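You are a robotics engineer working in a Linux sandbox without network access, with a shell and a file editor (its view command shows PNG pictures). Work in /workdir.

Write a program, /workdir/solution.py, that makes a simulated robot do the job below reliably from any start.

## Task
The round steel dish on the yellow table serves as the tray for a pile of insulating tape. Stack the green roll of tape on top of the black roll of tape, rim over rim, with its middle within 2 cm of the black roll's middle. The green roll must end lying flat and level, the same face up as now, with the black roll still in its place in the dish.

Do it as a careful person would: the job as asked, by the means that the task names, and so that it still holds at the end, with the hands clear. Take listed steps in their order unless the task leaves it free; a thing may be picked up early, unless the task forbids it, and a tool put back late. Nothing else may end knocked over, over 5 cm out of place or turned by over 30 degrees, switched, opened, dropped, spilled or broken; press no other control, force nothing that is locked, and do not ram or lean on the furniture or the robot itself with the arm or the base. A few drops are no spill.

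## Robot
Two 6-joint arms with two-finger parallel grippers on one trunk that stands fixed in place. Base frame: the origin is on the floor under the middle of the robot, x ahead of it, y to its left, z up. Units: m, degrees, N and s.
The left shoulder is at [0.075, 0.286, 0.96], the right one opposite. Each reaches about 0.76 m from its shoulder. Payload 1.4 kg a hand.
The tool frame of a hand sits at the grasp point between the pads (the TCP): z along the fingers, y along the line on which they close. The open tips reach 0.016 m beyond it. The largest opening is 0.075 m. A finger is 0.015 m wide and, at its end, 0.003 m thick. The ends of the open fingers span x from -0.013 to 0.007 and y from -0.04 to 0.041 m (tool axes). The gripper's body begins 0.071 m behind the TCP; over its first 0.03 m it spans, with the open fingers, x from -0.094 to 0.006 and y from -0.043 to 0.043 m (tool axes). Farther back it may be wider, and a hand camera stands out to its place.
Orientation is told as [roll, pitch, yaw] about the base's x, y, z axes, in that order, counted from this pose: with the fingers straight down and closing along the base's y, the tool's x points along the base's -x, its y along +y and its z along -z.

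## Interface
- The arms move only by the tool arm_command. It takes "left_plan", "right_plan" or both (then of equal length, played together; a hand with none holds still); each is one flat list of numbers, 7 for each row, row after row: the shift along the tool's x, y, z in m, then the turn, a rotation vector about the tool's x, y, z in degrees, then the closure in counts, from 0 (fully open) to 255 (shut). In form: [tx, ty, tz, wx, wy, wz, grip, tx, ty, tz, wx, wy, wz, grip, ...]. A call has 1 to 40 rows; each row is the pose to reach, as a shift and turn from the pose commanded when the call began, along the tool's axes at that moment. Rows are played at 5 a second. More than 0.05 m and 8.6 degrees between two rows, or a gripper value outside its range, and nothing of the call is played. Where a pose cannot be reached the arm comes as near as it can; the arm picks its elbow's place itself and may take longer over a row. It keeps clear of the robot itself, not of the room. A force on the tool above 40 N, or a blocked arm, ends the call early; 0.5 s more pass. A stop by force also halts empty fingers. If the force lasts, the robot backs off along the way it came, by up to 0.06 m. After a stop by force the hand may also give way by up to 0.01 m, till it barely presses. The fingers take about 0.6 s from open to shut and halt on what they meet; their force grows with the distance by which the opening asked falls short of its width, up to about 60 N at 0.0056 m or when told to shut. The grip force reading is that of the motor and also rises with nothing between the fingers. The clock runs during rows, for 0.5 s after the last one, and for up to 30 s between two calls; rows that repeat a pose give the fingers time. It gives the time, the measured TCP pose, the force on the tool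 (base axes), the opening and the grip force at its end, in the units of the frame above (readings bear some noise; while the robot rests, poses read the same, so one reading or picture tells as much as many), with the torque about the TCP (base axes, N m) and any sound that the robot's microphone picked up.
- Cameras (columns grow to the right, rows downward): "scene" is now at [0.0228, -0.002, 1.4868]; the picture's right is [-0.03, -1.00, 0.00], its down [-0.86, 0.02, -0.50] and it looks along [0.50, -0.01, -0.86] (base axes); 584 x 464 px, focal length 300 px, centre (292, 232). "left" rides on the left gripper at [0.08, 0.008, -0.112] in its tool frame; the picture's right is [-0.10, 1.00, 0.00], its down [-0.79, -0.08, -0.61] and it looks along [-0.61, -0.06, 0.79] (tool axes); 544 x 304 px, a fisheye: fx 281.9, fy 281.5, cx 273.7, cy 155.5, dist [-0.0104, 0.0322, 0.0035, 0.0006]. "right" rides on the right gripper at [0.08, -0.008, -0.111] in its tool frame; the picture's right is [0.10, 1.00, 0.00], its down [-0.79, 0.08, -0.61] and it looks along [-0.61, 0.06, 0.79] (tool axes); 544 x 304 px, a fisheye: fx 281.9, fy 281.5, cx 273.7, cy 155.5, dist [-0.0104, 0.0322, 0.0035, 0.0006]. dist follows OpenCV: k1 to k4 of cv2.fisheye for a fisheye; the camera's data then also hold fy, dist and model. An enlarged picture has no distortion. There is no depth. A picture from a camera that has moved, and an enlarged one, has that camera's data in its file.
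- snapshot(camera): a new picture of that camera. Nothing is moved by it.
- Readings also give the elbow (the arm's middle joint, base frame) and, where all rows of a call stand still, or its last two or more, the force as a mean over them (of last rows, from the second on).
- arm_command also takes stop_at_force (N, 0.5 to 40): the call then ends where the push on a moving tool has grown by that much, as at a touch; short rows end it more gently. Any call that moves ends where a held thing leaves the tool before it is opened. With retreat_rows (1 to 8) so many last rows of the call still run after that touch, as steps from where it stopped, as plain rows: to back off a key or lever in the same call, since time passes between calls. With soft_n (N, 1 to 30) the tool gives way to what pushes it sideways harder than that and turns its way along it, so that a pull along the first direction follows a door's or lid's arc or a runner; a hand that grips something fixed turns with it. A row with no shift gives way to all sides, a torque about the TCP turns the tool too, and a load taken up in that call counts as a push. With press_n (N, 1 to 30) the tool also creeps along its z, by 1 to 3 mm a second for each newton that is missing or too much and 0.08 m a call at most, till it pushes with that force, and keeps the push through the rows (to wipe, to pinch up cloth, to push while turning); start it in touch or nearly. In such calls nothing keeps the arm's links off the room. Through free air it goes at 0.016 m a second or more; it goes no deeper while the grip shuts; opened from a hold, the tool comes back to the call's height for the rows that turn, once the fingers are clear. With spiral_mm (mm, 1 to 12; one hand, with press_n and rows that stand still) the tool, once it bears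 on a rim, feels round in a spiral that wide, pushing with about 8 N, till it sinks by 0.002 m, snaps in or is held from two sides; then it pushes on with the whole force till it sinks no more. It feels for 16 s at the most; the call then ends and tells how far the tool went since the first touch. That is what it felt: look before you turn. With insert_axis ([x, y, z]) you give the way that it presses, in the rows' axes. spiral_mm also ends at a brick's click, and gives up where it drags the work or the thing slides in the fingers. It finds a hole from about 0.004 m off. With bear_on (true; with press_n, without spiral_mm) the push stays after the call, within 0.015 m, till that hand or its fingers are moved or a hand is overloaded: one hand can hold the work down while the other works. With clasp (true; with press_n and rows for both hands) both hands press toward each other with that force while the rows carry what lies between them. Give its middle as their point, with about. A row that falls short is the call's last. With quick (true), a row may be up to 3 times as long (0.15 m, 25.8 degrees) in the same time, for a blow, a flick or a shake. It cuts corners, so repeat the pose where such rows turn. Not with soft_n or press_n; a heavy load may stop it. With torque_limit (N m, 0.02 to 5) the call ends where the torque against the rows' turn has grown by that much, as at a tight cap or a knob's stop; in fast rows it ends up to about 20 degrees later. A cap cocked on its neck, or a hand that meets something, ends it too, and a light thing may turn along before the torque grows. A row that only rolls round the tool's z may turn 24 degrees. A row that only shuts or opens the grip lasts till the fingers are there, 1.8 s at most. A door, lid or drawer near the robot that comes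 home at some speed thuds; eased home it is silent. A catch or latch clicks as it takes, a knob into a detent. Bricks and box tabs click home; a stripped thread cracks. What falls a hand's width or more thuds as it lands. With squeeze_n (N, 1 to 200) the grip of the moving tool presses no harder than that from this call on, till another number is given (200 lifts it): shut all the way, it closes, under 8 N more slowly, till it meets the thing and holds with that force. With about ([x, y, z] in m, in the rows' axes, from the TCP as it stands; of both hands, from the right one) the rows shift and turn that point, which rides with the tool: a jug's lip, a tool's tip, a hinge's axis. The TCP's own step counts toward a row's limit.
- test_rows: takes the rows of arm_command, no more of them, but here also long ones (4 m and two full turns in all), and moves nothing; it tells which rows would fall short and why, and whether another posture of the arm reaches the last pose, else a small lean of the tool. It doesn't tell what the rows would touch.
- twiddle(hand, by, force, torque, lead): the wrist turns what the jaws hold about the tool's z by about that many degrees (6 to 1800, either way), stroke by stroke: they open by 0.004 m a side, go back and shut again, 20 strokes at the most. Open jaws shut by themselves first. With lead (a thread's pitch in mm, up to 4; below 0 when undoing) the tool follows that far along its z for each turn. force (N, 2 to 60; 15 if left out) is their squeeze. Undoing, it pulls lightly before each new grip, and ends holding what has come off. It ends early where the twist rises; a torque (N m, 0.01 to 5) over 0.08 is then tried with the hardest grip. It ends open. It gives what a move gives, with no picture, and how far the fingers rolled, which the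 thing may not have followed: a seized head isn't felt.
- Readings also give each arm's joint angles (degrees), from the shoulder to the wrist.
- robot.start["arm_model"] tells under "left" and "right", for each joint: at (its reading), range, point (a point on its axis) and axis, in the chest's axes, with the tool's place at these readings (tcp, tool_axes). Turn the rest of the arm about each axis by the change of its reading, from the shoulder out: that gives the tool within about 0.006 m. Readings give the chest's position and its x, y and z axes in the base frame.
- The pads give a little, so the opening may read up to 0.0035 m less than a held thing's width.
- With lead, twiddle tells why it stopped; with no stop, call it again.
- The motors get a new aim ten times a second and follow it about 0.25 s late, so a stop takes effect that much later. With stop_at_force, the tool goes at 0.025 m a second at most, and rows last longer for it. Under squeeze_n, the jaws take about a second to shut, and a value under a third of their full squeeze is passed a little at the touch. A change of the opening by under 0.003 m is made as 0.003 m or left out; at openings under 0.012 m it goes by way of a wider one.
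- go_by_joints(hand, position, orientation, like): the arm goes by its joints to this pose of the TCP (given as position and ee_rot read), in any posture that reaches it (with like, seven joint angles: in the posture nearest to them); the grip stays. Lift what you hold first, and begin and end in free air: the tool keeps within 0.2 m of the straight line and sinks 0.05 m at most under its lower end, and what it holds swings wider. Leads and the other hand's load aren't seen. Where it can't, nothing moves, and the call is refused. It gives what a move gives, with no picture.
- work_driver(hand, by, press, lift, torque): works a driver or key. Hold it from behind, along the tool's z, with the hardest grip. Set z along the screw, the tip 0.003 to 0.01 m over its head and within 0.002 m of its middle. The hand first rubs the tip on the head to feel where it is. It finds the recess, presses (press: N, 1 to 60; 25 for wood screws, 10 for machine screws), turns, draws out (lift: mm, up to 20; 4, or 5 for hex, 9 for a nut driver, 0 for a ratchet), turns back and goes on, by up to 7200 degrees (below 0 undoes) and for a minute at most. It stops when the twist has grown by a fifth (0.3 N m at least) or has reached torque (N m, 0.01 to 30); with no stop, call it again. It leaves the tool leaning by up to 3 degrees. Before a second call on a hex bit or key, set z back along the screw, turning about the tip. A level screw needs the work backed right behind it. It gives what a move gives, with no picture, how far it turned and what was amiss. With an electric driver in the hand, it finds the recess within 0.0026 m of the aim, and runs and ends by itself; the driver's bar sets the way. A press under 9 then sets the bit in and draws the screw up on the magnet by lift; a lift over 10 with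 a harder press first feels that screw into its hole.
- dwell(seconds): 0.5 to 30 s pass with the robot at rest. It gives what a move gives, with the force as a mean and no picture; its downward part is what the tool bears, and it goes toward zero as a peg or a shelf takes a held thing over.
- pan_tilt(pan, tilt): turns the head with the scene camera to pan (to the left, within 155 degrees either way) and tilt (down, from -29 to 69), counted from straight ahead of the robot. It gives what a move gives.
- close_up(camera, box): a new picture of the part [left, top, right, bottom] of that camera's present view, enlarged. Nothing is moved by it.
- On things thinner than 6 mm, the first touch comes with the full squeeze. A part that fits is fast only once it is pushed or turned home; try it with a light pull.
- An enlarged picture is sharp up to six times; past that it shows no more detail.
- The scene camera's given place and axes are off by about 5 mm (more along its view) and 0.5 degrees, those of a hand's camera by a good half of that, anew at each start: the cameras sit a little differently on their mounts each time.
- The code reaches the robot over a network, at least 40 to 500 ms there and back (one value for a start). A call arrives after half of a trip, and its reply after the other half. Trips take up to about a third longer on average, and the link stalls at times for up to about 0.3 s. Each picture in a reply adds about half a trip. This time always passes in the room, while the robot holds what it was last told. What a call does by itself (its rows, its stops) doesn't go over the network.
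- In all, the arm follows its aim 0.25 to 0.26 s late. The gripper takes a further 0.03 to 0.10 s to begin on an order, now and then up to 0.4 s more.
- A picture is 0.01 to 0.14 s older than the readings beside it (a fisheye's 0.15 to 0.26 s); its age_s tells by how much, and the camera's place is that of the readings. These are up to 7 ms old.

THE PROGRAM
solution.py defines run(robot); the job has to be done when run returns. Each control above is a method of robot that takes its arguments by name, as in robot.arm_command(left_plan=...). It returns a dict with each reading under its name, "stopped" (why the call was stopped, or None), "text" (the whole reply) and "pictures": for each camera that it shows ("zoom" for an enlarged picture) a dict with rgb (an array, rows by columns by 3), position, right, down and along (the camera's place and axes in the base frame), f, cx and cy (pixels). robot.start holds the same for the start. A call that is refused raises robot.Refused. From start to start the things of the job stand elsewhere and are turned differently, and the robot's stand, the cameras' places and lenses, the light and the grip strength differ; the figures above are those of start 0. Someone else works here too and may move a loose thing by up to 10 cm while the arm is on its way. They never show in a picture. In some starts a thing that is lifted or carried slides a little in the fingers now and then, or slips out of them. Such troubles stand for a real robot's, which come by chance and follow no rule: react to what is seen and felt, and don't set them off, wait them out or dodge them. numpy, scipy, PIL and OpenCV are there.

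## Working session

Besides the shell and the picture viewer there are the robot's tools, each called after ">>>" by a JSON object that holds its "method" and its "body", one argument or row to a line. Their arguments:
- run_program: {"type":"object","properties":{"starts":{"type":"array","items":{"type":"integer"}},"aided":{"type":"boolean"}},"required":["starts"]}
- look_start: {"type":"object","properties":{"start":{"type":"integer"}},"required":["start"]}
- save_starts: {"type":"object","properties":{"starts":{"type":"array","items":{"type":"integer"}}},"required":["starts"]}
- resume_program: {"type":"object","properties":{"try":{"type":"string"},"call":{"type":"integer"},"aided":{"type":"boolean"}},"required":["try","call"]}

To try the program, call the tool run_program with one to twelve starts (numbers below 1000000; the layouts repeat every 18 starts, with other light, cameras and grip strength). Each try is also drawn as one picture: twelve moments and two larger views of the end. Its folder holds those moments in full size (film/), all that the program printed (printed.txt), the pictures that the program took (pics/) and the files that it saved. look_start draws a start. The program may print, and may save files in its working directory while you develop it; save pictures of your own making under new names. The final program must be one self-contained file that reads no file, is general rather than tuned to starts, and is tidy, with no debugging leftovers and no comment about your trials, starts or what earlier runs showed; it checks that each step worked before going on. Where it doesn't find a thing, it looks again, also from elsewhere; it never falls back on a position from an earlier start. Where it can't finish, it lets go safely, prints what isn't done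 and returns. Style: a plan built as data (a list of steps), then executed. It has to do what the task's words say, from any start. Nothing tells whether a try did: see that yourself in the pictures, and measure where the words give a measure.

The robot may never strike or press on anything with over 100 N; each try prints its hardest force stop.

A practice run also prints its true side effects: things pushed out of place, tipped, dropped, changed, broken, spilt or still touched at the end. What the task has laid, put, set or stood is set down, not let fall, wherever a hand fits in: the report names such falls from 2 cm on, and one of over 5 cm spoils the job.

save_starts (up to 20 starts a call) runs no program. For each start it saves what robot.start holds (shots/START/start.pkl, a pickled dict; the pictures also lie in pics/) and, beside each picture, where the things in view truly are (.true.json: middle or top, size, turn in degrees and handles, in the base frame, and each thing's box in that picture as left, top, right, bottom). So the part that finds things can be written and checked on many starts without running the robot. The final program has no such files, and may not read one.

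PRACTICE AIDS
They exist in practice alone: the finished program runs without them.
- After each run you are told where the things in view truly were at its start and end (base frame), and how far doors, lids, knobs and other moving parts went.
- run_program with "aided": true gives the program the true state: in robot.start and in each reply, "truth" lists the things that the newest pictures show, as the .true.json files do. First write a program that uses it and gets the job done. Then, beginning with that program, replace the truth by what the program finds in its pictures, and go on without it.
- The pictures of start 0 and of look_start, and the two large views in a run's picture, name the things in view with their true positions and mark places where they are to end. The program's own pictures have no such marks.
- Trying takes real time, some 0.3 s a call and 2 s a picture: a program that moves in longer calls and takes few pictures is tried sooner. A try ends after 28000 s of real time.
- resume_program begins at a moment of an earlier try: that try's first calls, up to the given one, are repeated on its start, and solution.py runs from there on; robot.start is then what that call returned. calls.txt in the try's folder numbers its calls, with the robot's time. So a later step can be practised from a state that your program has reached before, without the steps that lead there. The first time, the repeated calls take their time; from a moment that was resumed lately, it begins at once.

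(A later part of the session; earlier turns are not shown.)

View /workdir/runs/020_start107/film.png

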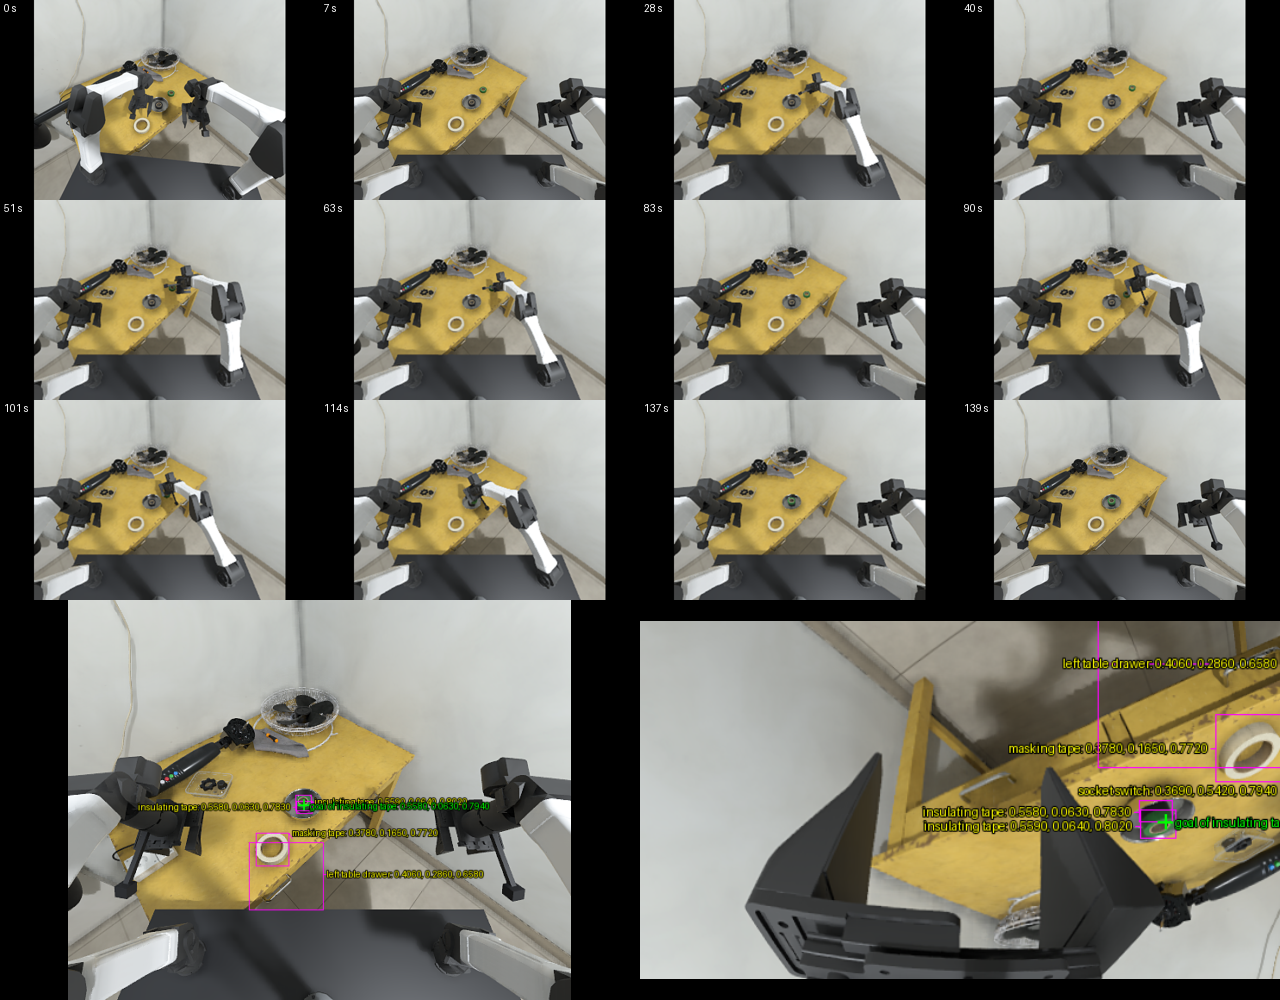

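View /workdir/runs/020_start106/film.png

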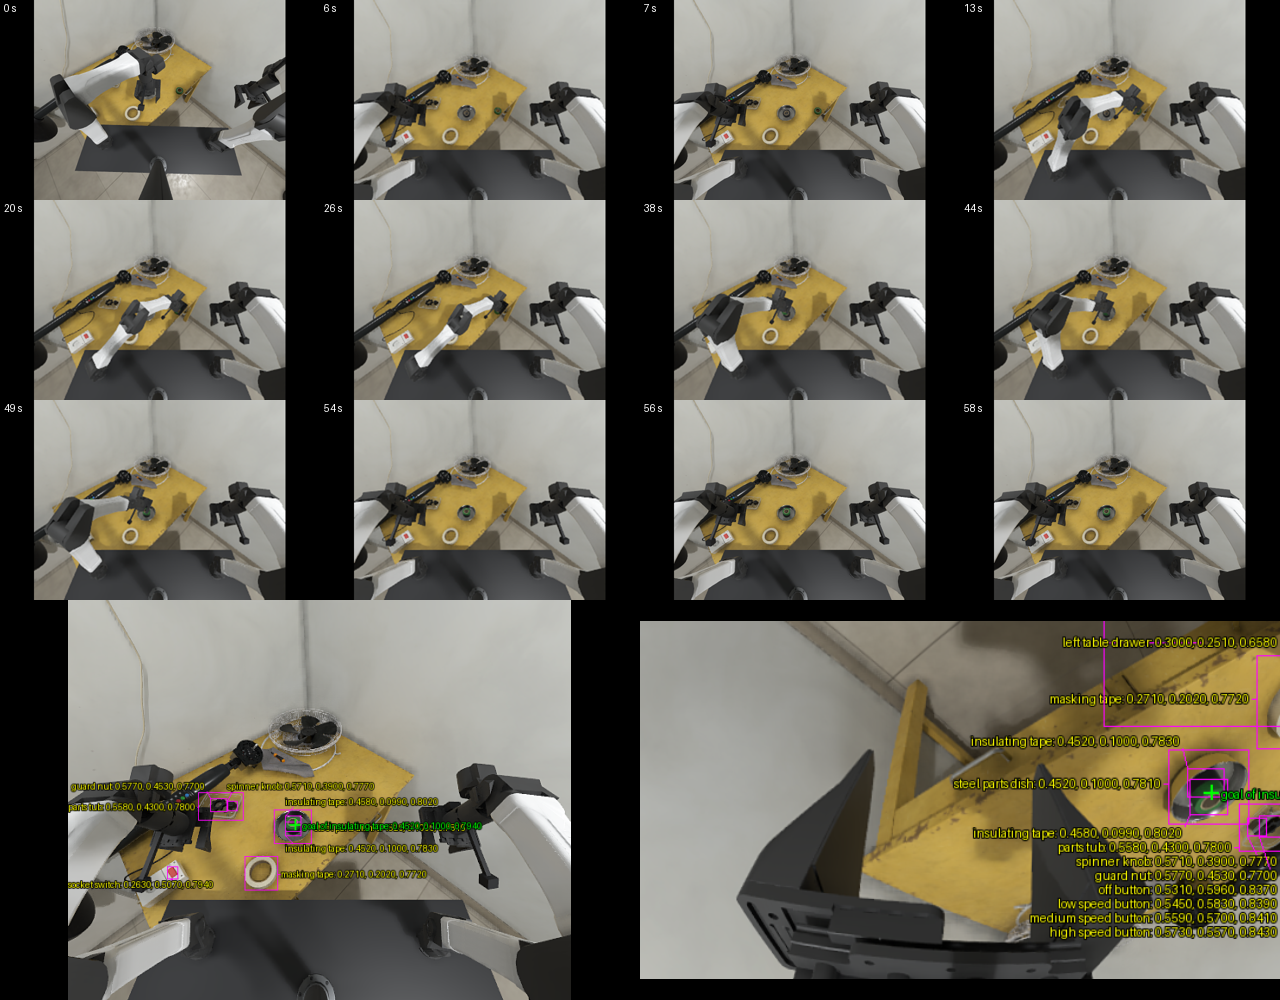

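>>> {"method": "run_program", "body": {
  "starts": [109,110,111,112,113,114,115,116,117],
  "aided": false
}}

```text
start 109: the program ran to its end; ended at 59 s after 54 calls; force stops 0; side effects: none; picture: runs/021_start109/film.png
truly, at the start (base frame, m): insulating tape middle [0.471, -0.045, 0.769], turned 48.0 degrees; insulating tape middle [0.43, 0.122, 0.783], turned -45.0 degrees; masking tape middle [0.25, 0.224, 0.772], turned -45.0 degrees; steel parts dish middle [0.43, 0.122, 0.781], turned -45.0 degrees; socket switch middle [0.299, 0.471, 0.794], turned to -12.0 degrees (shut -12.0, open 12.0); left table drawer middle [0.336, 0.216, 0.658], slid to 0.0 (shut 0.0, open 0.34); spinner knob middle [0.607, 0.355, 0.777], turned -45.0 degrees; parts tub middle [0.593, 0.395, 0.78], turned 173.0 degrees
truly, at the end (base frame, m): insulating tape middle [0.433, 0.127, 0.802], turned 51.0 degrees; insulating tape middle [0.43, 0.122, 0.783], turned -45.0 degrees; masking tape middle [0.25, 0.224, 0.772], turned -45.0 degrees; socket switch middle [0.299, 0.471, 0.794], turned to -12.0 degrees (shut -12.0, open 12.0); steel parts dish middle [0.43, 0.122, 0.781], turned -45.0 degrees; left table drawer middle [0.336, 0.216, 0.658], slid to 0.0 (shut 0.0, open 0.34); parts tub middle [0.593, 0.395, 0.78], turned 173.0 degrees; spinner knob middle [0.607, 0.355, 0.777], turned -45.0 degrees; off button middle [0.566, 0.561, 0.837], slid to -0.0 (shut 0.0, open 0.007); low speed button middle [0.58, 0.548, 0.839], slid to -0.0 (shut 0.0, open 0.007); medium speed button middle [0.594, 0.535, 0.841], slid to -0.0 (shut 0.0, open 0.007); high speed button middle [0.608, 0.521, 0.843], slid to -0.0 (shut 0.0, open 0.007);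 guard nut middle [0.612, 0.417, 0.77], turned -37.0 degrees
truly, parts that move: socket switch turns from -12 (shut) to 12 (open) degrees: -12 at the start, -12 to -12 on the way, -12 at the end; left table drawer slides from 0 (shut) to 340 (open) mm: 0 at the start, 0 to 0 on the way, 0 at the end; off button slides from 0 (shut) to 7 (open) mm: -0 at the start, -0 to -0 on the way, -0 at the end; low speed button slides from 0 (shut) to 7 (open) mm: -0 at the start, -0 to -0 on the way, -0 at the end; medium speed button slides from 0 (shut) to 7 (open) mm: -0 at the start, -0 to -0 on the way, -0 at the end; high speed button slides from 0 (shut) to 7 (open) mm: -0 at the start, -0 to -0 on the way, -0 at the end; right table drawer slides from 0 (shut) to 340 (open) mm: 0 at the start, 0 to 0 on the way, 0 at the end
could not look closely at it: the green roll has moved
The green roll lies on the black one.

start 110: the program ran to its end; ended at 46 s after 43 calls; force stops 0; side effects: none; picture: runs/021_start110/film.png
truly, at the start (base frame, m): insulating tape middle [0.501, 0.027, 0.769], turned -163.0 degrees; insulating tape middle [0.357, 0.194, 0.783], turned -45.0 degrees; steel parts dish middle [0.357, 0.194, 0.781], turned -45.0 degrees; masking tape middle [0.177, 0.297, 0.772], turned -45.0 degrees; left table drawer middle [0.265, 0.286, 0.658], slid to 0.0 (shut 0.0, open 0.34); spinner knob middle [0.536, 0.425, 0.777], turned -45.0 degrees; socket switch middle [0.228, 0.542, 0.794], turned to -12.0 degrees (shut -12.0, open 12.0); parts tub middle [0.523, 0.465, 0.78], turned 173.0 degrees; guard nut middle [0.542, 0.488, 0.77], turned -37.0 degrees
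truly, at the end (base frame, m): insulating tape middle [0.358, 0.196, 0.802], turned -140.0 degrees; insulating tape middle [0.357, 0.194, 0.783], turned -45.0 degrees; masking tape middle [0.177, 0.297, 0.772], turned -45.0 degrees; steel parts dish middle [0.357, 0.194, 0.781], turned -45.0 degrees; socket switch middle [0.228, 0.542, 0.794], turned to -12.0 degrees (shut -12.0, open 12.0); left table drawer middle [0.265, 0.286, 0.658], slid to 0.0 (shut 0.0, open 0.34); spinner knob middle [0.536, 0.425, 0.777], turned -45.0 degrees; parts tub middle [0.523, 0.465, 0.78], turned 173.0 degrees; guard nut middle [0.542, 0.488, 0.77], turned -37.0 degrees; high speed button middle [0.538, 0.592, 0.843], slid to -0.0 (shut 0.0, open 0.007); medium speed button middle [0.524, 0.605, 0.841], slid to -0.0 (shut 0.0, open 0.007); low speed button middle [0.509, 0.618, 0.839], slid to -0.0 (shut 0.0, open 0.007); off button middle [0.495, 0.632, 0.837], slid to -0.0 (shut 0.0, open 0.007)
truly, parts that move: left table drawer slides from 0 (shut) to 340 (open) mm: 0 at the start, 0 to 0 on the way, 0 at the end; socket switch turns from -12 (shut) to 12 (open) degrees: -12 at the start, -12 to -12 on the way, -12 at the end; high speed button slides from 0 (shut) to 7 (open) mm: -0 at the start, -0 to -0 on the way, -0 at the end; medium speed button slides from 0 (shut) to 7 (open) mm: -0 at the start, -0 to -0 on the way, -0 at the end; low speed button slides from 0 (shut) to 7 (open) mm: -0 at the start, -0 to -0 on the way, -0 at the end; off button slides from 0 (shut) to 7 (open) mm: -0 at the start, -0 to -0 on the way, -0 at the end; right table drawer slides from 0 (shut) to 340 (open) mm: 0 at the start, 0 to 0 on the way, 0 at the end; tilt knob turns from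 -180 (shut) to 90 (open) degrees: -0 at the start, -0 to -0 on the way, -0 at the end
The green roll lies on the black one.

start 111: the program ran to its end; ended at 78 s after 60 calls; force stops 0; side effects: none; picture: runs/021_start111/film.png
truly, at the start (base frame, m): insulating tape middle [0.752, -0.265, 0.769], turned 148.0 degrees; insulating tape middle [0.621, 0.001, 0.783], turned -45.0 degrees; masking tape middle [0.441, 0.104, 0.772], turned -45.0 degrees; steel parts dish middle [0.621, 0.001, 0.781], turned -45.0 degrees; left table drawer middle [0.3, 0.322, 0.658], slid to 0.0 (shut 0.0, open 0.34); right table drawer middle [0.686, -0.064, 0.658], slid to 0.0 (shut 0.0, open 0.34)
truly, at the end (base frame, m): insulating tape middle [0.623, 0.003, 0.802], turned 165.0 degrees; insulating tape middle [0.621, 0.001, 0.783], turned -45.0 degrees; socket switch middle [0.263, 0.577, 0.794], turned to -12.0 degrees (shut -12.0, open 12.0); left table drawer middle [0.3, 0.322, 0.658], slid to 0.0 (shut 0.0, open 0.34); masking tape middle [0.441, 0.104, 0.772], turned -45.0 degrees; spinner knob middle [0.572, 0.461, 0.777], turned -45.0 degrees; parts tub middle [0.558, 0.501, 0.78], turned 173.0 degrees; guard nut middle [0.577, 0.523, 0.77], turned -37.0 degrees
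truly, parts that move: left table drawer slides from 0 (shut) to 340 (open) mm: 0 at the start, 0 to 0 on the way, 0 at the end; right table drawer slides from 0 (shut) to 340 (open) mm: 0 at the start, 0 to 0 on the way, 0 at the end; socket switch turns from -12 (shut) to 12 (open) degrees: -12 at the start, -12 to -12 on the way, -12 at the end; ring clasp turns from 0 (shut) to 70 (open) degrees: 50 at the start, 50 to 50 on the way, 50 at the end; motor shaft turns from 0 (shut) to 360 (open) degrees: 0 at the start, 0 to 0 on the way, 0 at the end
The green roll lies on the black one.

start 112: the program ran to its end; ended at 46 s after 39 calls; force stops 0; side effects: none; picture: runs/021_start112/film.png
truly, at the start (base frame, m): insulating tape middle [0.6, 0.104, 0.769], turned 90.0 degrees; insulating tape middle [0.497, 0.196, 0.783], turned -45.0 degrees; masking tape middle [0.317, 0.298, 0.772], turned -45.0 degrees; steel parts dish middle [0.497, 0.196, 0.781], turned -45.0 degrees; left table drawer middle [0.336, 0.357, 0.658], slid to 0.0 (shut 0.0, open 0.34); socket switch middle [0.299, 0.613, 0.794], turned to -12.0 degrees (shut -12.0, open 12.0); spinner knob middle [0.607, 0.496, 0.777], turned -45.0 degrees
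truly, at the end (base frame, m): insulating tape middle [0.502, 0.196, 0.802], turned 93.0 degrees; insulating tape middle [0.497, 0.196, 0.783], turned -45.0 degrees; masking tape middle [0.317, 0.298, 0.772], turned -45.0 degrees; left table drawer middle [0.336, 0.357, 0.658], slid to 0.0 (shut 0.0, open 0.34); socket switch middle [0.299, 0.613, 0.794], turned to -12.0 degrees (shut -12.0, open 12.0); steel parts dish middle [0.497, 0.196, 0.781], turned -45.0 degrees; spinner knob middle [0.607, 0.496, 0.777], turned -45.0 degrees
truly, parts that move: left table drawer slides from 0 (shut) to 340 (open) mm: 0 at the start, 0 to 0 on the way, 0 at the end; socket switch turns from -12 (shut) to 12 (open) degrees: -12 at the start, -12 to -12 on the way, -12 at the end; right table drawer slides from 0 (shut) to 340 (open) mm: 0 at the start, 0 to 0 on the way, 0 at the end; motor shaft turns from 0 (shut) to 360 (open) degrees: 0 at the start, 0 to 0 on the way, 0 at the end; ring clasp turns from 0 (shut) to 70 (open) degrees: 50 at the start, 50 to 50 on the way, 50 at the end; tilt knob turns from -180 (shut) to 90 (open) degrees: -0 at the start, -0 to -0 on the way, -0 at the end
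The green roll lies on the black one.

start 113: the program ran to its end; ended at 74 s after 52 calls; force stops 0; side effects: none; picture: runs/021_start113/film.png
truly, at the start (base frame, m): insulating tape middle [0.677, 0.068, 0.769], turned 114.0 degrees; insulating tape middle [0.52, 0.173, 0.783], turned -45.0 degrees; masking tape middle [0.339, 0.276, 0.772], turned -45.0 degrees; steel parts dish middle [0.52, 0.173, 0.781], turned -45.0 degrees; left table drawer middle [0.406, 0.286, 0.658], slid to 0.0 (shut 0.0, open 0.34); socket switch middle [0.369, 0.542, 0.794], turned to -12.0 degrees (shut -12.0, open 12.0); spinner knob middle [0.677, 0.426, 0.777], turned -45.0 degrees; parts tub middle [0.664, 0.465, 0.78], turned 173.0 degrees
truly, at the end (base frame, m): insulating tape middle [0.524, 0.173, 0.802], turned 123.0 degrees; insulating tape middle [0.52, 0.173, 0.783], turned -45.0 degrees; masking tape middle [0.339, 0.276, 0.772], turned -45.0 degrees; socket switch middle [0.369, 0.542, 0.794], turned to -12.0 degrees (shut -12.0, open 12.0); left table drawer middle [0.406, 0.286, 0.658], slid to 0.0 (shut 0.0, open 0.34); steel parts dish middle [0.52, 0.173, 0.781], turned -45.0 degrees
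truly, parts that move: left table drawer slides from 0 (shut) to 340 (open) mm: 0 at the start, 0 to 0 on the way, 0 at the end; socket switch turns from -12 (shut) to 12 (open) degrees: -12 at the start, -12 to -12 on the way, -12 at the end; right table drawer slides from 0 (shut) to 340 (open) mm: 0 at the start, 0 to 0 on the way, 0 at the end; motor shaft turns from 0 (shut) to 360 (open) degrees: 0 at the start, 0 to 0 on the way, 0 at the end; tilt knob turns from -180 (shut) to 90 (open) degrees: -0 at the start, -0 to -0 on the way, -0 at the end; high speed button slides from 0 (shut) to 7 (open) mm: -0 at the start, -0 to -0 on the way, -0 at the end
could not look closely at it: the left hand does not see the green roll where it lay
The green roll lies on the black one.

start 114: the program ran to its end; ended at 104 s after 71 calls; force stops 0; side effects: none; picture: runs/021_start114/film.png
truly, at the start (base frame, m): insulating tape middle [0.381, 0.033, 0.769], turned 14.0 degrees; insulating tape middle [0.443, 0.179, 0.783], turned -45.0 degrees; masking tape middle [0.263, 0.282, 0.772], turned -45.0 degrees; steel parts dish middle [0.443, 0.179, 0.781], turned -45.0 degrees; left table drawer middle [0.3, 0.322, 0.658], slid to 0.0 (shut 0.0, open 0.34); socket switch middle [0.263, 0.577, 0.794], turned to -12.0 degrees (shut -12.0, open 12.0); spinner knob middle [0.571, 0.461, 0.777], turned -45.0 degrees; parts tub middle [0.558, 0.501, 0.78], turned 173.0 degrees
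truly, at the end (base frame, m): insulating tape middle [0.446, 0.183, 0.802], turned 19.0 degrees; insulating tape middle [0.443, 0.179, 0.783], turned -45.0 degrees; masking tape middle [0.263, 0.282, 0.772], turned -45.0 degrees; socket switch middle [0.263, 0.577, 0.794], turned to -12.0 degrees (shut -12.0, open 12.0); steel parts dish middle [0.443, 0.179, 0.781], turned -45.0 degrees; left table drawer middle [0.3, 0.322, 0.658], slid to 0.0 (shut 0.0, open 0.34); spinner knob middle [0.571, 0.461, 0.777], turned -45.0 degrees; parts tub middle [0.558, 0.501, 0.78], turned 173.0 degrees; guard nut middle [0.577, 0.523, 0.77], turned -37.0 degrees
truly, parts that move: left table drawer slides from 0 (shut) to 340 (open) mm: 0 at the start, 0 to 0 on the way, 0 at the end; socket switch turns from -12 (shut) to 12 (open) degrees: -12 at the start, -12 to -12 on the way, -12 at the end; right table drawer slides from 0 (shut) to 340 (open) mm: 0 at the start, 0 to 0 on the way, 0 at the end; tilt knob turns from -180 (shut) to 90 (open) degrees: -0 at the start, -0 to -0 on the way, -0 at the end; motor shaft turns from 0 (shut) to 360 (open) degrees: 0 at the start, 0 to 0 on the way, 0 at the end
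could not carry it over the black roll: the right hand does not see the black roll where it lay
The green roll lies on the black one.

start 115: the program ran to its end; ended at 56 s after 43 calls; force stops 0; side effects: none; picture: runs/021_start115/film.png
truly, at the start (base frame, m): insulating tape middle [0.576, -0.114, 0.769], turned 128.0 degrees; insulating tape middle [0.621, 0.072, 0.783], turned -45.0 degrees; masking tape middle [0.44, 0.175, 0.772], turned -45.0 degrees; steel parts dish middle [0.621, 0.072, 0.781], turned -45.0 degrees; left table drawer middle [0.371, 0.322, 0.658], slid to 0.0 (shut 0.0, open 0.34)
truly, at the end (base frame, m): insulating tape middle [0.622, 0.072, 0.802], turned 168.0 degrees; insulating tape middle [0.621, 0.072, 0.783], turned -45.0 degrees; masking tape middle [0.44, 0.175, 0.772], turned -45.0 degrees; socket switch middle [0.334, 0.577, 0.794], turned to -12.0 degrees (shut -12.0, open 12.0); left table drawer middle [0.371, 0.322, 0.658], slid to 0.0 (shut 0.0, open 0.34)
truly, parts that move: left table drawer slides from 0 (shut) to 340 (open) mm: 0 at the start, 0 to 0 on the way, 0 at the end; socket switch turns from -12 (shut) to 12 (open) degrees: -12 at the start, -12 to -12 on the way, -12 at the end; right table drawer slides from 0 (shut) to 340 (open) mm: 0 at the start, 0 to 0 on the way, 0 at the end; motor shaft turns from 0 (shut) to 360 (open) degrees: 0 at the start, 0 to 0 on the way, 0 at the end; ring clasp turns from 0 (shut) to 70 (open) degrees: 50 at the start, 50 to 50 on the way, 50 at the end
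The green roll lies on the black one.

start 116: the program ran to its end; ended at 118 s after 99 calls; force stops 0; side effects: none; picture: runs/021_start116/film.png
truly, at the start (base frame, m): insulating tape middle [0.53, 0.028, 0.769], turned -143.0 degrees; insulating tape middle [0.433, 0.118, 0.783], turned -45.0 degrees; steel parts dish middle [0.433, 0.118, 0.781], turned -45.0 degrees; masking tape middle [0.253, 0.221, 0.772], turned -45.0 degrees; left table drawer middle [0.3, 0.251, 0.658], slid to 0.0 (shut 0.0, open 0.34); cover screw middle [0.535, 0.411, 0.767], turned -160.0 degrees; spinner knob middle [0.571, 0.39, 0.777], turned -45.0 degrees; parts tub middle [0.558, 0.43, 0.78], turned 173.0 degrees; socket switch middle [0.263, 0.507, 0.794], turned to -12.0 degrees (shut -12.0, open 12.0); guard nut middle [0.577, 0.453, 0.77], turned -37.0 degrees; high speed button middle [0.573, 0.557, 0.843], slid to -0.0 (shut 0.0, open 0.007)
truly, at the end (base frame, m): insulating tape middle [0.478, 0.019, 0.769], turned -142.0 degrees; insulating tape middle [0.433, 0.118, 0.783], turned -45.0 degrees; masking tape middle [0.253, 0.221, 0.772], turned -45.0 degrees; socket switch middle [0.263, 0.507, 0.794], turned to -12.0 degrees (shut -12.0, open 12.0); left table drawer middle [0.3, 0.251, 0.658], slid to 0.0 (shut 0.0, open 0.34); steel parts dish middle [0.433, 0.118, 0.781], turned -45.0 degrees; cover screw middle [0.535, 0.411, 0.767], turned -160.0 degrees; spinner knob middle [0.571, 0.39, 0.777], turned -45.0 degrees; parts tub middle [0.558, 0.43, 0.78], turned 173.0 degrees; guard nut middle [0.577, 0.453, 0.77], turned -37.0 degrees; off button middle [0.531, 0.596, 0.837], slid to -0.0 (shut 0.0, open 0.007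); low speed button middle [0.545, 0.583, 0.839], slid to -0.0 (shut 0.0, open 0.007); medium speed button middle [0.559, 0.57, 0.841], slid to -0.0 (shut 0.0, open 0.007); high speed button middle [0.573, 0.557, 0.843], slid to -0.0 (shut 0.0, open 0.007)
truly, parts that move: left table drawer slides from 0 (shut) to 340 (open) mm: 0 at the start, 0 to 0 on the way, 0 at the end; socket switch turns from -12 (shut) to 12 (open) degrees: -12 at the start, -12 to -12 on the way, -12 at the end; high speed button slides from 0 (shut) to 7 (open) mm: -0 at the start, -0 to -0 on the way, -0 at the end; off button slides from 0 (shut) to 7 (open) mm: -0 at the start, -0 to -0 on the way, -0 at the end; low speed button slides from 0 (shut) to 7 (open) mm: -0 at the start, -0 to -0 on the way, -0 at the end; medium speed button slides from 0 (shut) to 7 (open) mm: -0 at the start, -0 to -0 on the way, -0 at the end; right table drawer slides from 0 (shut) to 340 (open) mm: 0 at the start, 0 to 0 on the way, 0 at the end; motor shaft turns from 0 (shut) to 360 (open) degrees: 0 at the start, 0 to 0 on the way, 0 at the end
could not put the fingers round it: the left hand does not see the green roll where it lay
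could not look closely at it: the left hand does not see the green roll where it lay
could not look closely at it: the left arm does not reach that far
could not look closely at it: the left arm does not reach that far
could not look closely at it: the green roll has moved
could not look closely at it: the left arm does not reach that far
could not look closely at it: the green roll has moved
could not look closely at it: the left arm does not reach that far
could not look closely at it: the left arm does not reach that far
Not done: the green roll is not stacked on the black one.

start 117: the program ran to its end; ended at 79 s after 52 calls; force stops 0; side effects: none; picture: runs/021_start117/film.png
truly, at the start (base frame, m): insulating tape middle [0.61, -0.088, 0.769], turned -26.0 degrees; insulating tape middle [0.441, 0.181, 0.783], turned -45.0 degrees; steel parts dish middle [0.441, 0.181, 0.781], turned -45.0 degrees; masking tape middle [0.261, 0.284, 0.772], turned -45.0 degrees; left table drawer middle [0.336, 0.286, 0.658], slid to 0.0 (shut 0.0, open 0.34); spinner knob middle [0.607, 0.425, 0.777], turned -45.0 degrees; parts tub middle [0.594, 0.465, 0.78], turned 173.0 degrees; socket switch middle [0.299, 0.542, 0.794], turned to -12.0 degrees (shut -12.0, open 12.0); guard nut middle [0.613, 0.488, 0.77], turned -37.0 degrees; high speed button middle [0.608, 0.592, 0.843], slid to -0.0 (shut 0.0, open 0.007); medium speed button middle [0.594, 0.605, 0.841], slid to -0.0 (shut 0.0, open 0.007); low speed button middle [0.58, 0.618, 0.839], slid to -0.0 (shut 0.0, open 0.007); off button middle [0.566, 0.632, 0.837], slid to -0.0 (shut 0.0, open 0.007)
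truly, at the end (base frame, m): insulating tape middle [0.447, 0.18, 0.802], turned -8.0 degrees; insulating tape middle [0.441, 0.181, 0.783], turned -45.0 degrees; masking tape middle [0.261, 0.284, 0.772], turned -45.0 degrees; socket switch middle [0.299, 0.542, 0.794], turned to -12.0 degrees (shut -12.0, open 12.0); steel parts dish middle [0.441, 0.181, 0.781], turned -45.0 degrees; left table drawer middle [0.336, 0.286, 0.658], slid to 0.0 (shut 0.0, open 0.34); spinner knob middle [0.607, 0.425, 0.777], turned -45.0 degrees; parts tub middle [0.594, 0.465, 0.78], turned 173.0 degrees
truly, parts that move: left table drawer slides from 0 (shut) to 340 (open) mm: 0 at the start, 0 to 0 on the way, 0 at the end; socket switch turns from -12 (shut) to 12 (open) degrees: -12 at the start, -12 to -12 on the way, -12 at the end; high speed button slides from 0 (shut) to 7 (open) mm: -0 at the start, -0 to -0 on the way, -0 at the end; medium speed button slides from 0 (shut) to 7 (open) mm: -0 at the start, -0 to -0 on the way, -0 at the end; low speed button slides from 0 (shut) to 7 (open) mm: -0 at the start, -0 to -0 on the way, -0 at the end; off button slides from 0 (shut) to 7 (open) mm: -0 at the start, -0 to -0 on the way, -0 at the end; right table drawer slides from 0 (shut) to 340 (open) mm: 0 at the start, 0 to 0 on the way, 0 at the end; ring clasp turns from 0 (shut) to 70 (open) degrees: 50 at the start, 50 to 50 on the way, 50 at the end
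could not look closely at it: the right hand does not see the green roll where it lay
The green roll lies on the black one.
```

View /workdir/runs/021_start116/film.png

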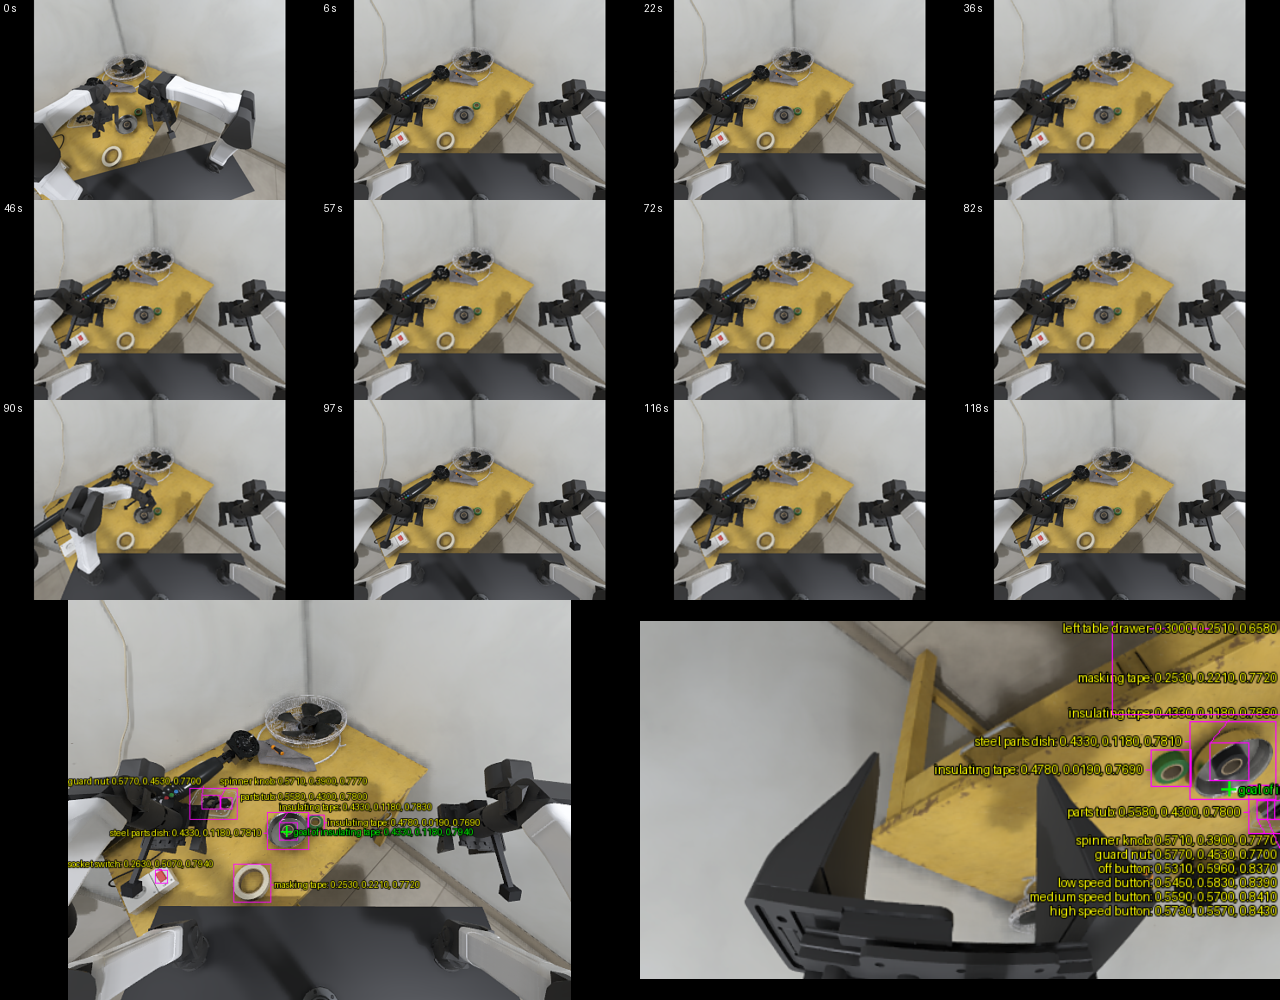

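```bash
cd /workdir && ls runs/021_start116 runs/021_start116/pics | head -120; cut -c1-220 runs/021_start116/calls.txt; cat debug.py; cat dev.py; cat montage.py
```

```text
runs/021_start116:
calls.txt
film
film.png
pics
printed.txt
solution.py

runs/021_start116/pics:
000_left.json
000_left.png
000_right.json
000_right.png
000_scene.json
000_scene.png
005_scene.json
005_scene.png
006_zoom.json
006_zoom.png
007_zoom.json
007_zoom.png
008_zoom.json
008_zoom.png
010_zoom.json
010_zoom.png
013_zoom.json
013_zoom.png
015_zoom.json
015_zoom.png
017_zoom.json
017_zoom.png
022_scene.json
022_scene.png
023_zoom.json
023_zoom.png
024_zoom.json
024_zoom.png
025_zoom.json
025_zoom.png
027_zoom.json
027_zoom.png
030_zoom.json
030_zoom.png
032_zoom.json
032_zoom.png
037_scene.json
037_scene.png
038_zoom.json
038_zoom.png
039_zoom.json
039_zoom.png
040_zoom.json
040_zoom.png
042_zoom.json
042_zoom.png
046_scene.json
046_scene.png
047_zoom.json
047_zoom.png
048_zoom.json
048_zoom.png
049_zoom.json
049_zoom.png
051_zoom.json
051_zoom.png
055_scene.json
055_scene.png
056_zoom.json
056_zoom.png
057_zoom.json
057_zoom.png
058_zoom.json
058_zoom.png
060_zoom.json
060_zoom.png
063_zoom.json
063_zoom.png
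065_zoom.json
065_zoom.png
070_scene.json
070_scene.png
071_zoom.json
071_zoom.png
072_zoom.json
072_zoom.png
073_zoom.json
073_zoom.png
075_zoom.json
075_zoom.png
079_scene.json
079_scene.png
080_zoom.json
080_zoom.png
081_zoom.json
081_zoom.png
082_zoom.json
082_zoom.png
084_zoom.json
084_zoom.png
087_zoom.json
087_zoom.png
092_scene.json
092_scene.png
093_zoom.json
093_zoom.png
094_zoom.json
094_zoom.png
095_zoom.json
095_zoom.png
097_zoom.json
097_zoom.png
101_scene.json
101_scene.png
102_zoom.json
102_zoom.png
103_zoom.json
103_zoom.png
104_zoom.json
104_zoom.png
106_zoom.json
1 2.2 s arm_command
2 4.7 s arm_command
3 5.9 s pan_tilt
4 6.0 s snapshot
5 6.1 s close_up
6 6.2 s close_up
7 6.4 s close_up
8 9.8 s arm_command
9 9.8 s close_up
10 11.3 s arm_command
11 11.5 s close_up
12 12.9 s arm_command
13 13.0 s close_up
14 15.2 s arm_command
15 15.2 s close_up
16 17.4 s arm_command
17 20.8 s arm_command
18 21.8 s pan_tilt
19 21.9 s snapshot
20 22.0 s close_up
21 22.1 s close_up
22 22.3 s close_up
23 26.5 s arm_command
24 26.5 s close_up
25 28.4 s arm_command
26 28.4 s close_up
27 30.2 s arm_command
28 30.2 s close_up
29 32.2 s arm_command
30 36.2 s arm_command
31 37.2 s pan_tilt
32 37.3 s snapshot
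33 37.4 s close_up
34 37.5 s close_up
35 37.6 s close_up
36 41.9 s arm_command
37 41.9 s close_up
38 46.5 s arm_command
39 47.5 s pan_tilt
40 47.6 s snapshot
41 47.7 s close_up
42 47.8 s close_up
43 48.0 s close_up
44 52.2 s arm_command
45 52.2 s close_up
46 56.8 s arm_command
47 57.8 s pan_tilt
48 57.8 s snapshot
49 57.9 s close_up
50 58.0 s close_up
51 58.2 s close_up
52 62.5 s arm_command
53 62.5 s close_up
54 64.3 s arm_command
55 64.3 s close_up
56 66.2 s arm_command
57 66.2 s close_up
58 68.3 s arm_command
59 72.2 s arm_command
60 73.3 s pan_tilt
61 73.3 s snapshot
62 73.4 s close_up
63 73.5 s close_up
64 73.7 s close_up
65 78.0 s arm_command
66 78.0 s close_up
67 82.4 s arm_command
68 83.5 s pan_tilt
69 83.5 s snapshot
70 83.6 s close_up
71 83.7 s close_up
72 83.9 s close_up
73 88.1 s arm_command
74 88.1 s close_up
75 89.9 s arm_command
76 90.0 s close_up
77 92.0 s arm_command
78 96.0 s arm_command
79 97.0 s pan_tilt
80 97.0 s snapshot
81 97.1 s close_up
82 97.2 s close_up
83 97.4 s close_up
84 101.7 s arm_command
85 101.7 s close_up
86 106.2 s arm_command
87 107.2 s pan_tilt
88 107.2 s snapshot
89 107.3 s close_up
90 107.4 s close_up
91 107.6 s close_up
92 111.8 s arm_command
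93 111.9 s close_up
94 116.4 s arm_command
95 117.5 s pan_tilt
96 117.5 s snapshot
97 117.6 s close_up
98 117.7 s close_up
99 117.9 s close_up


# ======== development only
np.set_printoptions(precision=1, suppress=True, linewidth=200)
_T = {"t": 0, "truth": None, "n": 0}
_F = open("log.txt", "w")
def _log(*a): print(*a, file=_F, flush=True)
class _Spy:
    def __init__(s, r): s.r = r; s.start = r.start; s.Refused = r.Refused
    def __getattr__(s, k):
        def f(**kw):
            out = getattr(s.r, k)(**kw); _T["n"] += 1
            _T["t"] = out.get("time_s", _T["t"]); _T["reply"] = out
            if "out of reach" in out["text"]: _log("  SHORT", [l for l in out["text"].split("\n") if "out of reach" in l])
            if out.get("truth"): _T["truth"] = out["truth"]
            return out
        return f
def _tr():
    return " | ".join(f"{o['centre']} tilt {o['tilt']}" for o in _T["truth"] or [] if o["name"] == "insulating tape")
def _wrap(cls, name, after):
    old = getattr(cls, name)
    def new(self, *a, **k):
        try: out = old(self, *a, **k)
        except Setback as e:
            _log("   SETBACK", name, e, _tr()); raise
        after(self, out, *a, **k); return out
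    setattr(cls, name, new)
_wrap(Arm, "move", lambda s, o, pose, **k: _log(f"  #{_T['n']} {_T['t']} move {s.hand[0]} to", pose.position * 1e3, "err", (s.pose.position - pose.position) * 1e3, rotation_vector(s.pose.axes @ pose.axes.T), "F", _T["reply"][s.hand + "_force"], "w", s.width, "elb", _T["reply"][s.hand + "_joint angles"][3]))
_wrap(Arm, "set_grip", lambda s, o, g: _log(f"  #{_T['n']} grip", g, s.width, _T["reply"][s.hand + "_grasp_force"], _tr()))
_wrap(Arm, "locate", lambda s, o, v, c, e, **k: _log(f"  #{_T['n']} locate", c, o.top * 1e3, "skew", rotation_vector(s.skew), "share", round(_T["share"], 2), _tr()))
_wrap(Arm, "held_roll", lambda s, o, v, b: _log(f"  #{_T['n']} held", o.top * 1e3, "lean/roll", np.degrees([np.arctan2(-o.normal[0], -o.normal[2]), np.arcsin(o.normal[1])]), "base", in_base(s.pose, o).top * 1e3, "share", round(_T["share"], 2), _tr()))
_wrap(Arm, "calibrate", lambda s, o, v: _log("  calib", s.hand, None if s.lens_shift is None else s.lens_shift * 1e3))
_wrap(Job, "survey", lambda s, o: _log(f"  #{_T['n']} survey green", s.green.top * 1e3, s.green.normal * 57, "black", s.black.top * 1e3, _tr()))
_wrap(Job, "plan", lambda s, o: _log("PLAN", len(o), s.arm.hand, np.array(s.stance), "swerve", round(s.stance.heading - s.arm.chain.heading_to(s.green.top))))
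_find = find_roll
def find_roll(*a):
    r = _find(*a); _T["share"] = r[1] if r[0] else 0; return r
_exec = execute
def execute(robot, steps):
    for st in steps:
        stance = getattr(st.action.__self__, "stance", None)
        _log(f"STEP #{_T['n']}", st.name, "" if stance is None else np.array(stance))
        try: _exec(robot, [st])
        except Setback as e:
            _log("SETBACK", e); raise
_wrap(Job, "choose_slide", lambda s, o, *a: _log("  slide", o * 1e3))
_run = run
def run(robot):
    _run(_Spy(robot))
_init = Job.__init__
def _new_init(self, robot):
    if {"left", "right"} <= set(robot.start["pictures"]): return _init(self, robot)
    import pickle
    real = robot.start
    robot.start = pickle.load(open("/workdir/shots/3/start.pkl", "rb"))
    _init(self, robot)
    for a in self.arms: a.take_readings(real); a.aim = a.reading
Job.__init__ = _new_init
import json,cv2,numpy as np,pickle
import core
from core import *
np.set_printoptions(precision=1, suppress=True, linewidth=200)
def pic(path):
    d=json.load(open(path[:-4]+'.json')); d['rgb']=cv2.imread(path)[...,::-1].copy(); return d
def draw(view,rolls,scale=1):
    im=np.ascontiguousarray(np.clip(view.rgb[...,::-1]*1.4,0,255).astype(np.uint8))
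    im=cv2.resize(im,None,fx=scale,fy=scale,interpolation=cv2.INTER_CUBIC)
    for roll,c in zip(rolls,[(0,0,255),(255,0,0),(255,0,255),(0,255,255)]):
        if roll is None: continue
        for r,d in ((CORE_OUTER,0),(CORE_INNER,0),(ROLL_RADIUS,0),(ROLL_RADIUS,ROLL_HEIGHT)):
            for p in view.project(roll.top+r*spokes(roll.normal)-d*roll.normal):
                cv2.circle(im,tuple(int(v) for v in (p+0.5)*scale),1,c,-1)
    return im
import sys,cv2,numpy as np
def montage(files,out,cols=3,w=560):
    ims=[]
    for f in files:
        im=cv2.imread(f) if isinstance(f,str) else f
        s=w/im.shape[1]
        im=cv2.resize(im,(w,int(im.shape[0]*s)),interpolation=cv2.INTER_AREA if s<1 else cv2.INTER_CUBIC)
        if isinstance(f,str): cv2.putText(im,f.split('/')[-1][:-4]+' '+f.split('/')[-3][-12:],(4,14),0,0.45,(0,0,255),1)
        ims.append(im)
    rows=[]
    for i in range(0,len(ims),cols):
        r=ims[i:i+cols]; h=max(x.shape[0] for x in r)
        r=[np.pad(x,((0,h-x.shape[0]),(0,0),(0,0))) for x in r]
        while len(r)<cols: r.append(np.zeros_like(r[0]))
        rows.append(np.hstack(r))
    cv2.imwrite(out,np.vstack(rows))
if __name__=='__main__':
    montage(sys.argv[4:],sys.argv[1],int(sys.argv[2]),int(sys.argv[3]))
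```

```bash
cd /workdir && P=runs/021_start116/pics && python montage.py m.png 4 340 $P/010_zoom.png $P/013_zoom.png $P/015_zoom.png $P/017_zoom.png $P/027_zoom.png $P/030_zoom.png $P/032_zoom.png $P/042_zoom.png $P/060_zoom.png $P/063_zoom.png $P/065_zoom.png $P/087_zoom.png; P=runs/021_start114/pics; ls $P | grep zoom.png | tr '\n' ' '; cat runs/021_start114/calls.txt | tr '\n' ';'
```

```text
006_zoom.png 007_zoom.png 008_zoom.png 011_zoom.png 013_zoom.png 015_zoom.png 018_zoom.png 020_zoom.png 024_zoom.png 026_zoom.png 029_zoom.png 031_zoom.png 045_zoom.png 046_zoom.png 047_zoom.png 050_zoom.png 052_zoom.png 054_zoom.png 057_zoom.png 059_zoom.png 063_zoom.png 065_zoom.png 068_zoom.png 070_zoom.png 073_zoom.png 075_zoom.png 079_zoom.png 086_zoom.png 087_zoom.png 1 1.9 s arm_command;2 4.9 s arm_command;3 6.3 s pan_tilt;4 6.6 s snapshot;5 7.1 s close_up;6 7.7 s close_up;7 8.2 s close_up;8 12.0 s arm_command;9 12.2 s close_up;10 14.1 s arm_command;11 14.4 s close_up;12 16.1 s arm_command;13 16.4 s close_up;14 18.5 s arm_command;15 18.9 s close_up;16 21.5 s arm_command;17 21.8 s close_up;18 23.8 s arm_command;19 26.0 s arm_command;20 26.3 s close_up;21 27.9 s arm_command;22 28.2 s close_up;23 31.2 s arm_command;24 31.5 s close_up;25 33.4 s arm_command;26 33.8 s close_up;27 36.1 s arm_command;28 39.0 s arm_command;29 41.2 s arm_command;30 43.4 s arm_command;31 45.2 s arm_command;32 48.1 s arm_command;33 50.0 s arm_command;34 53.4 s arm_command;35 54.7 s pan_tilt;36 55.0 s snapshot;37 55.4 s close_up;38 55.9 s close_up;39 56.5 s close_up;40 60.2 s arm_command;41 60.5 s close_up;42 62.4 s arm_command;43 62.6 s close_up;44 64.5 s arm_command;45 64.9 s close_up;46 67.0 s arm_command;47 67.3 s close_up;48 70.2 s arm_command;49 70.5 s close_up;50 72.6 s arm_command;51 74.8 s arm_command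;52 75.1 s close_up;53 76.8 s arm_command;54 77.2 s close_up;55 80.5 s arm_command;56 80.8 s close_up;57 82.7 s arm_command;58 82.9 s close_up;59 85.6 s arm_command;60 85.9 s close_up;61 88.2 s arm_command;62 88.6 s close_up;63 91.0 s arm_command;64 93.9 s arm_command;65 94.3 s close_up;66 96.4 s arm_command;67 100.6 s arm_command;68 102.0 s pan_tilt;69 102.4 s snapshot;70 102.9 s close_up;71 103.4 s close_up;
```

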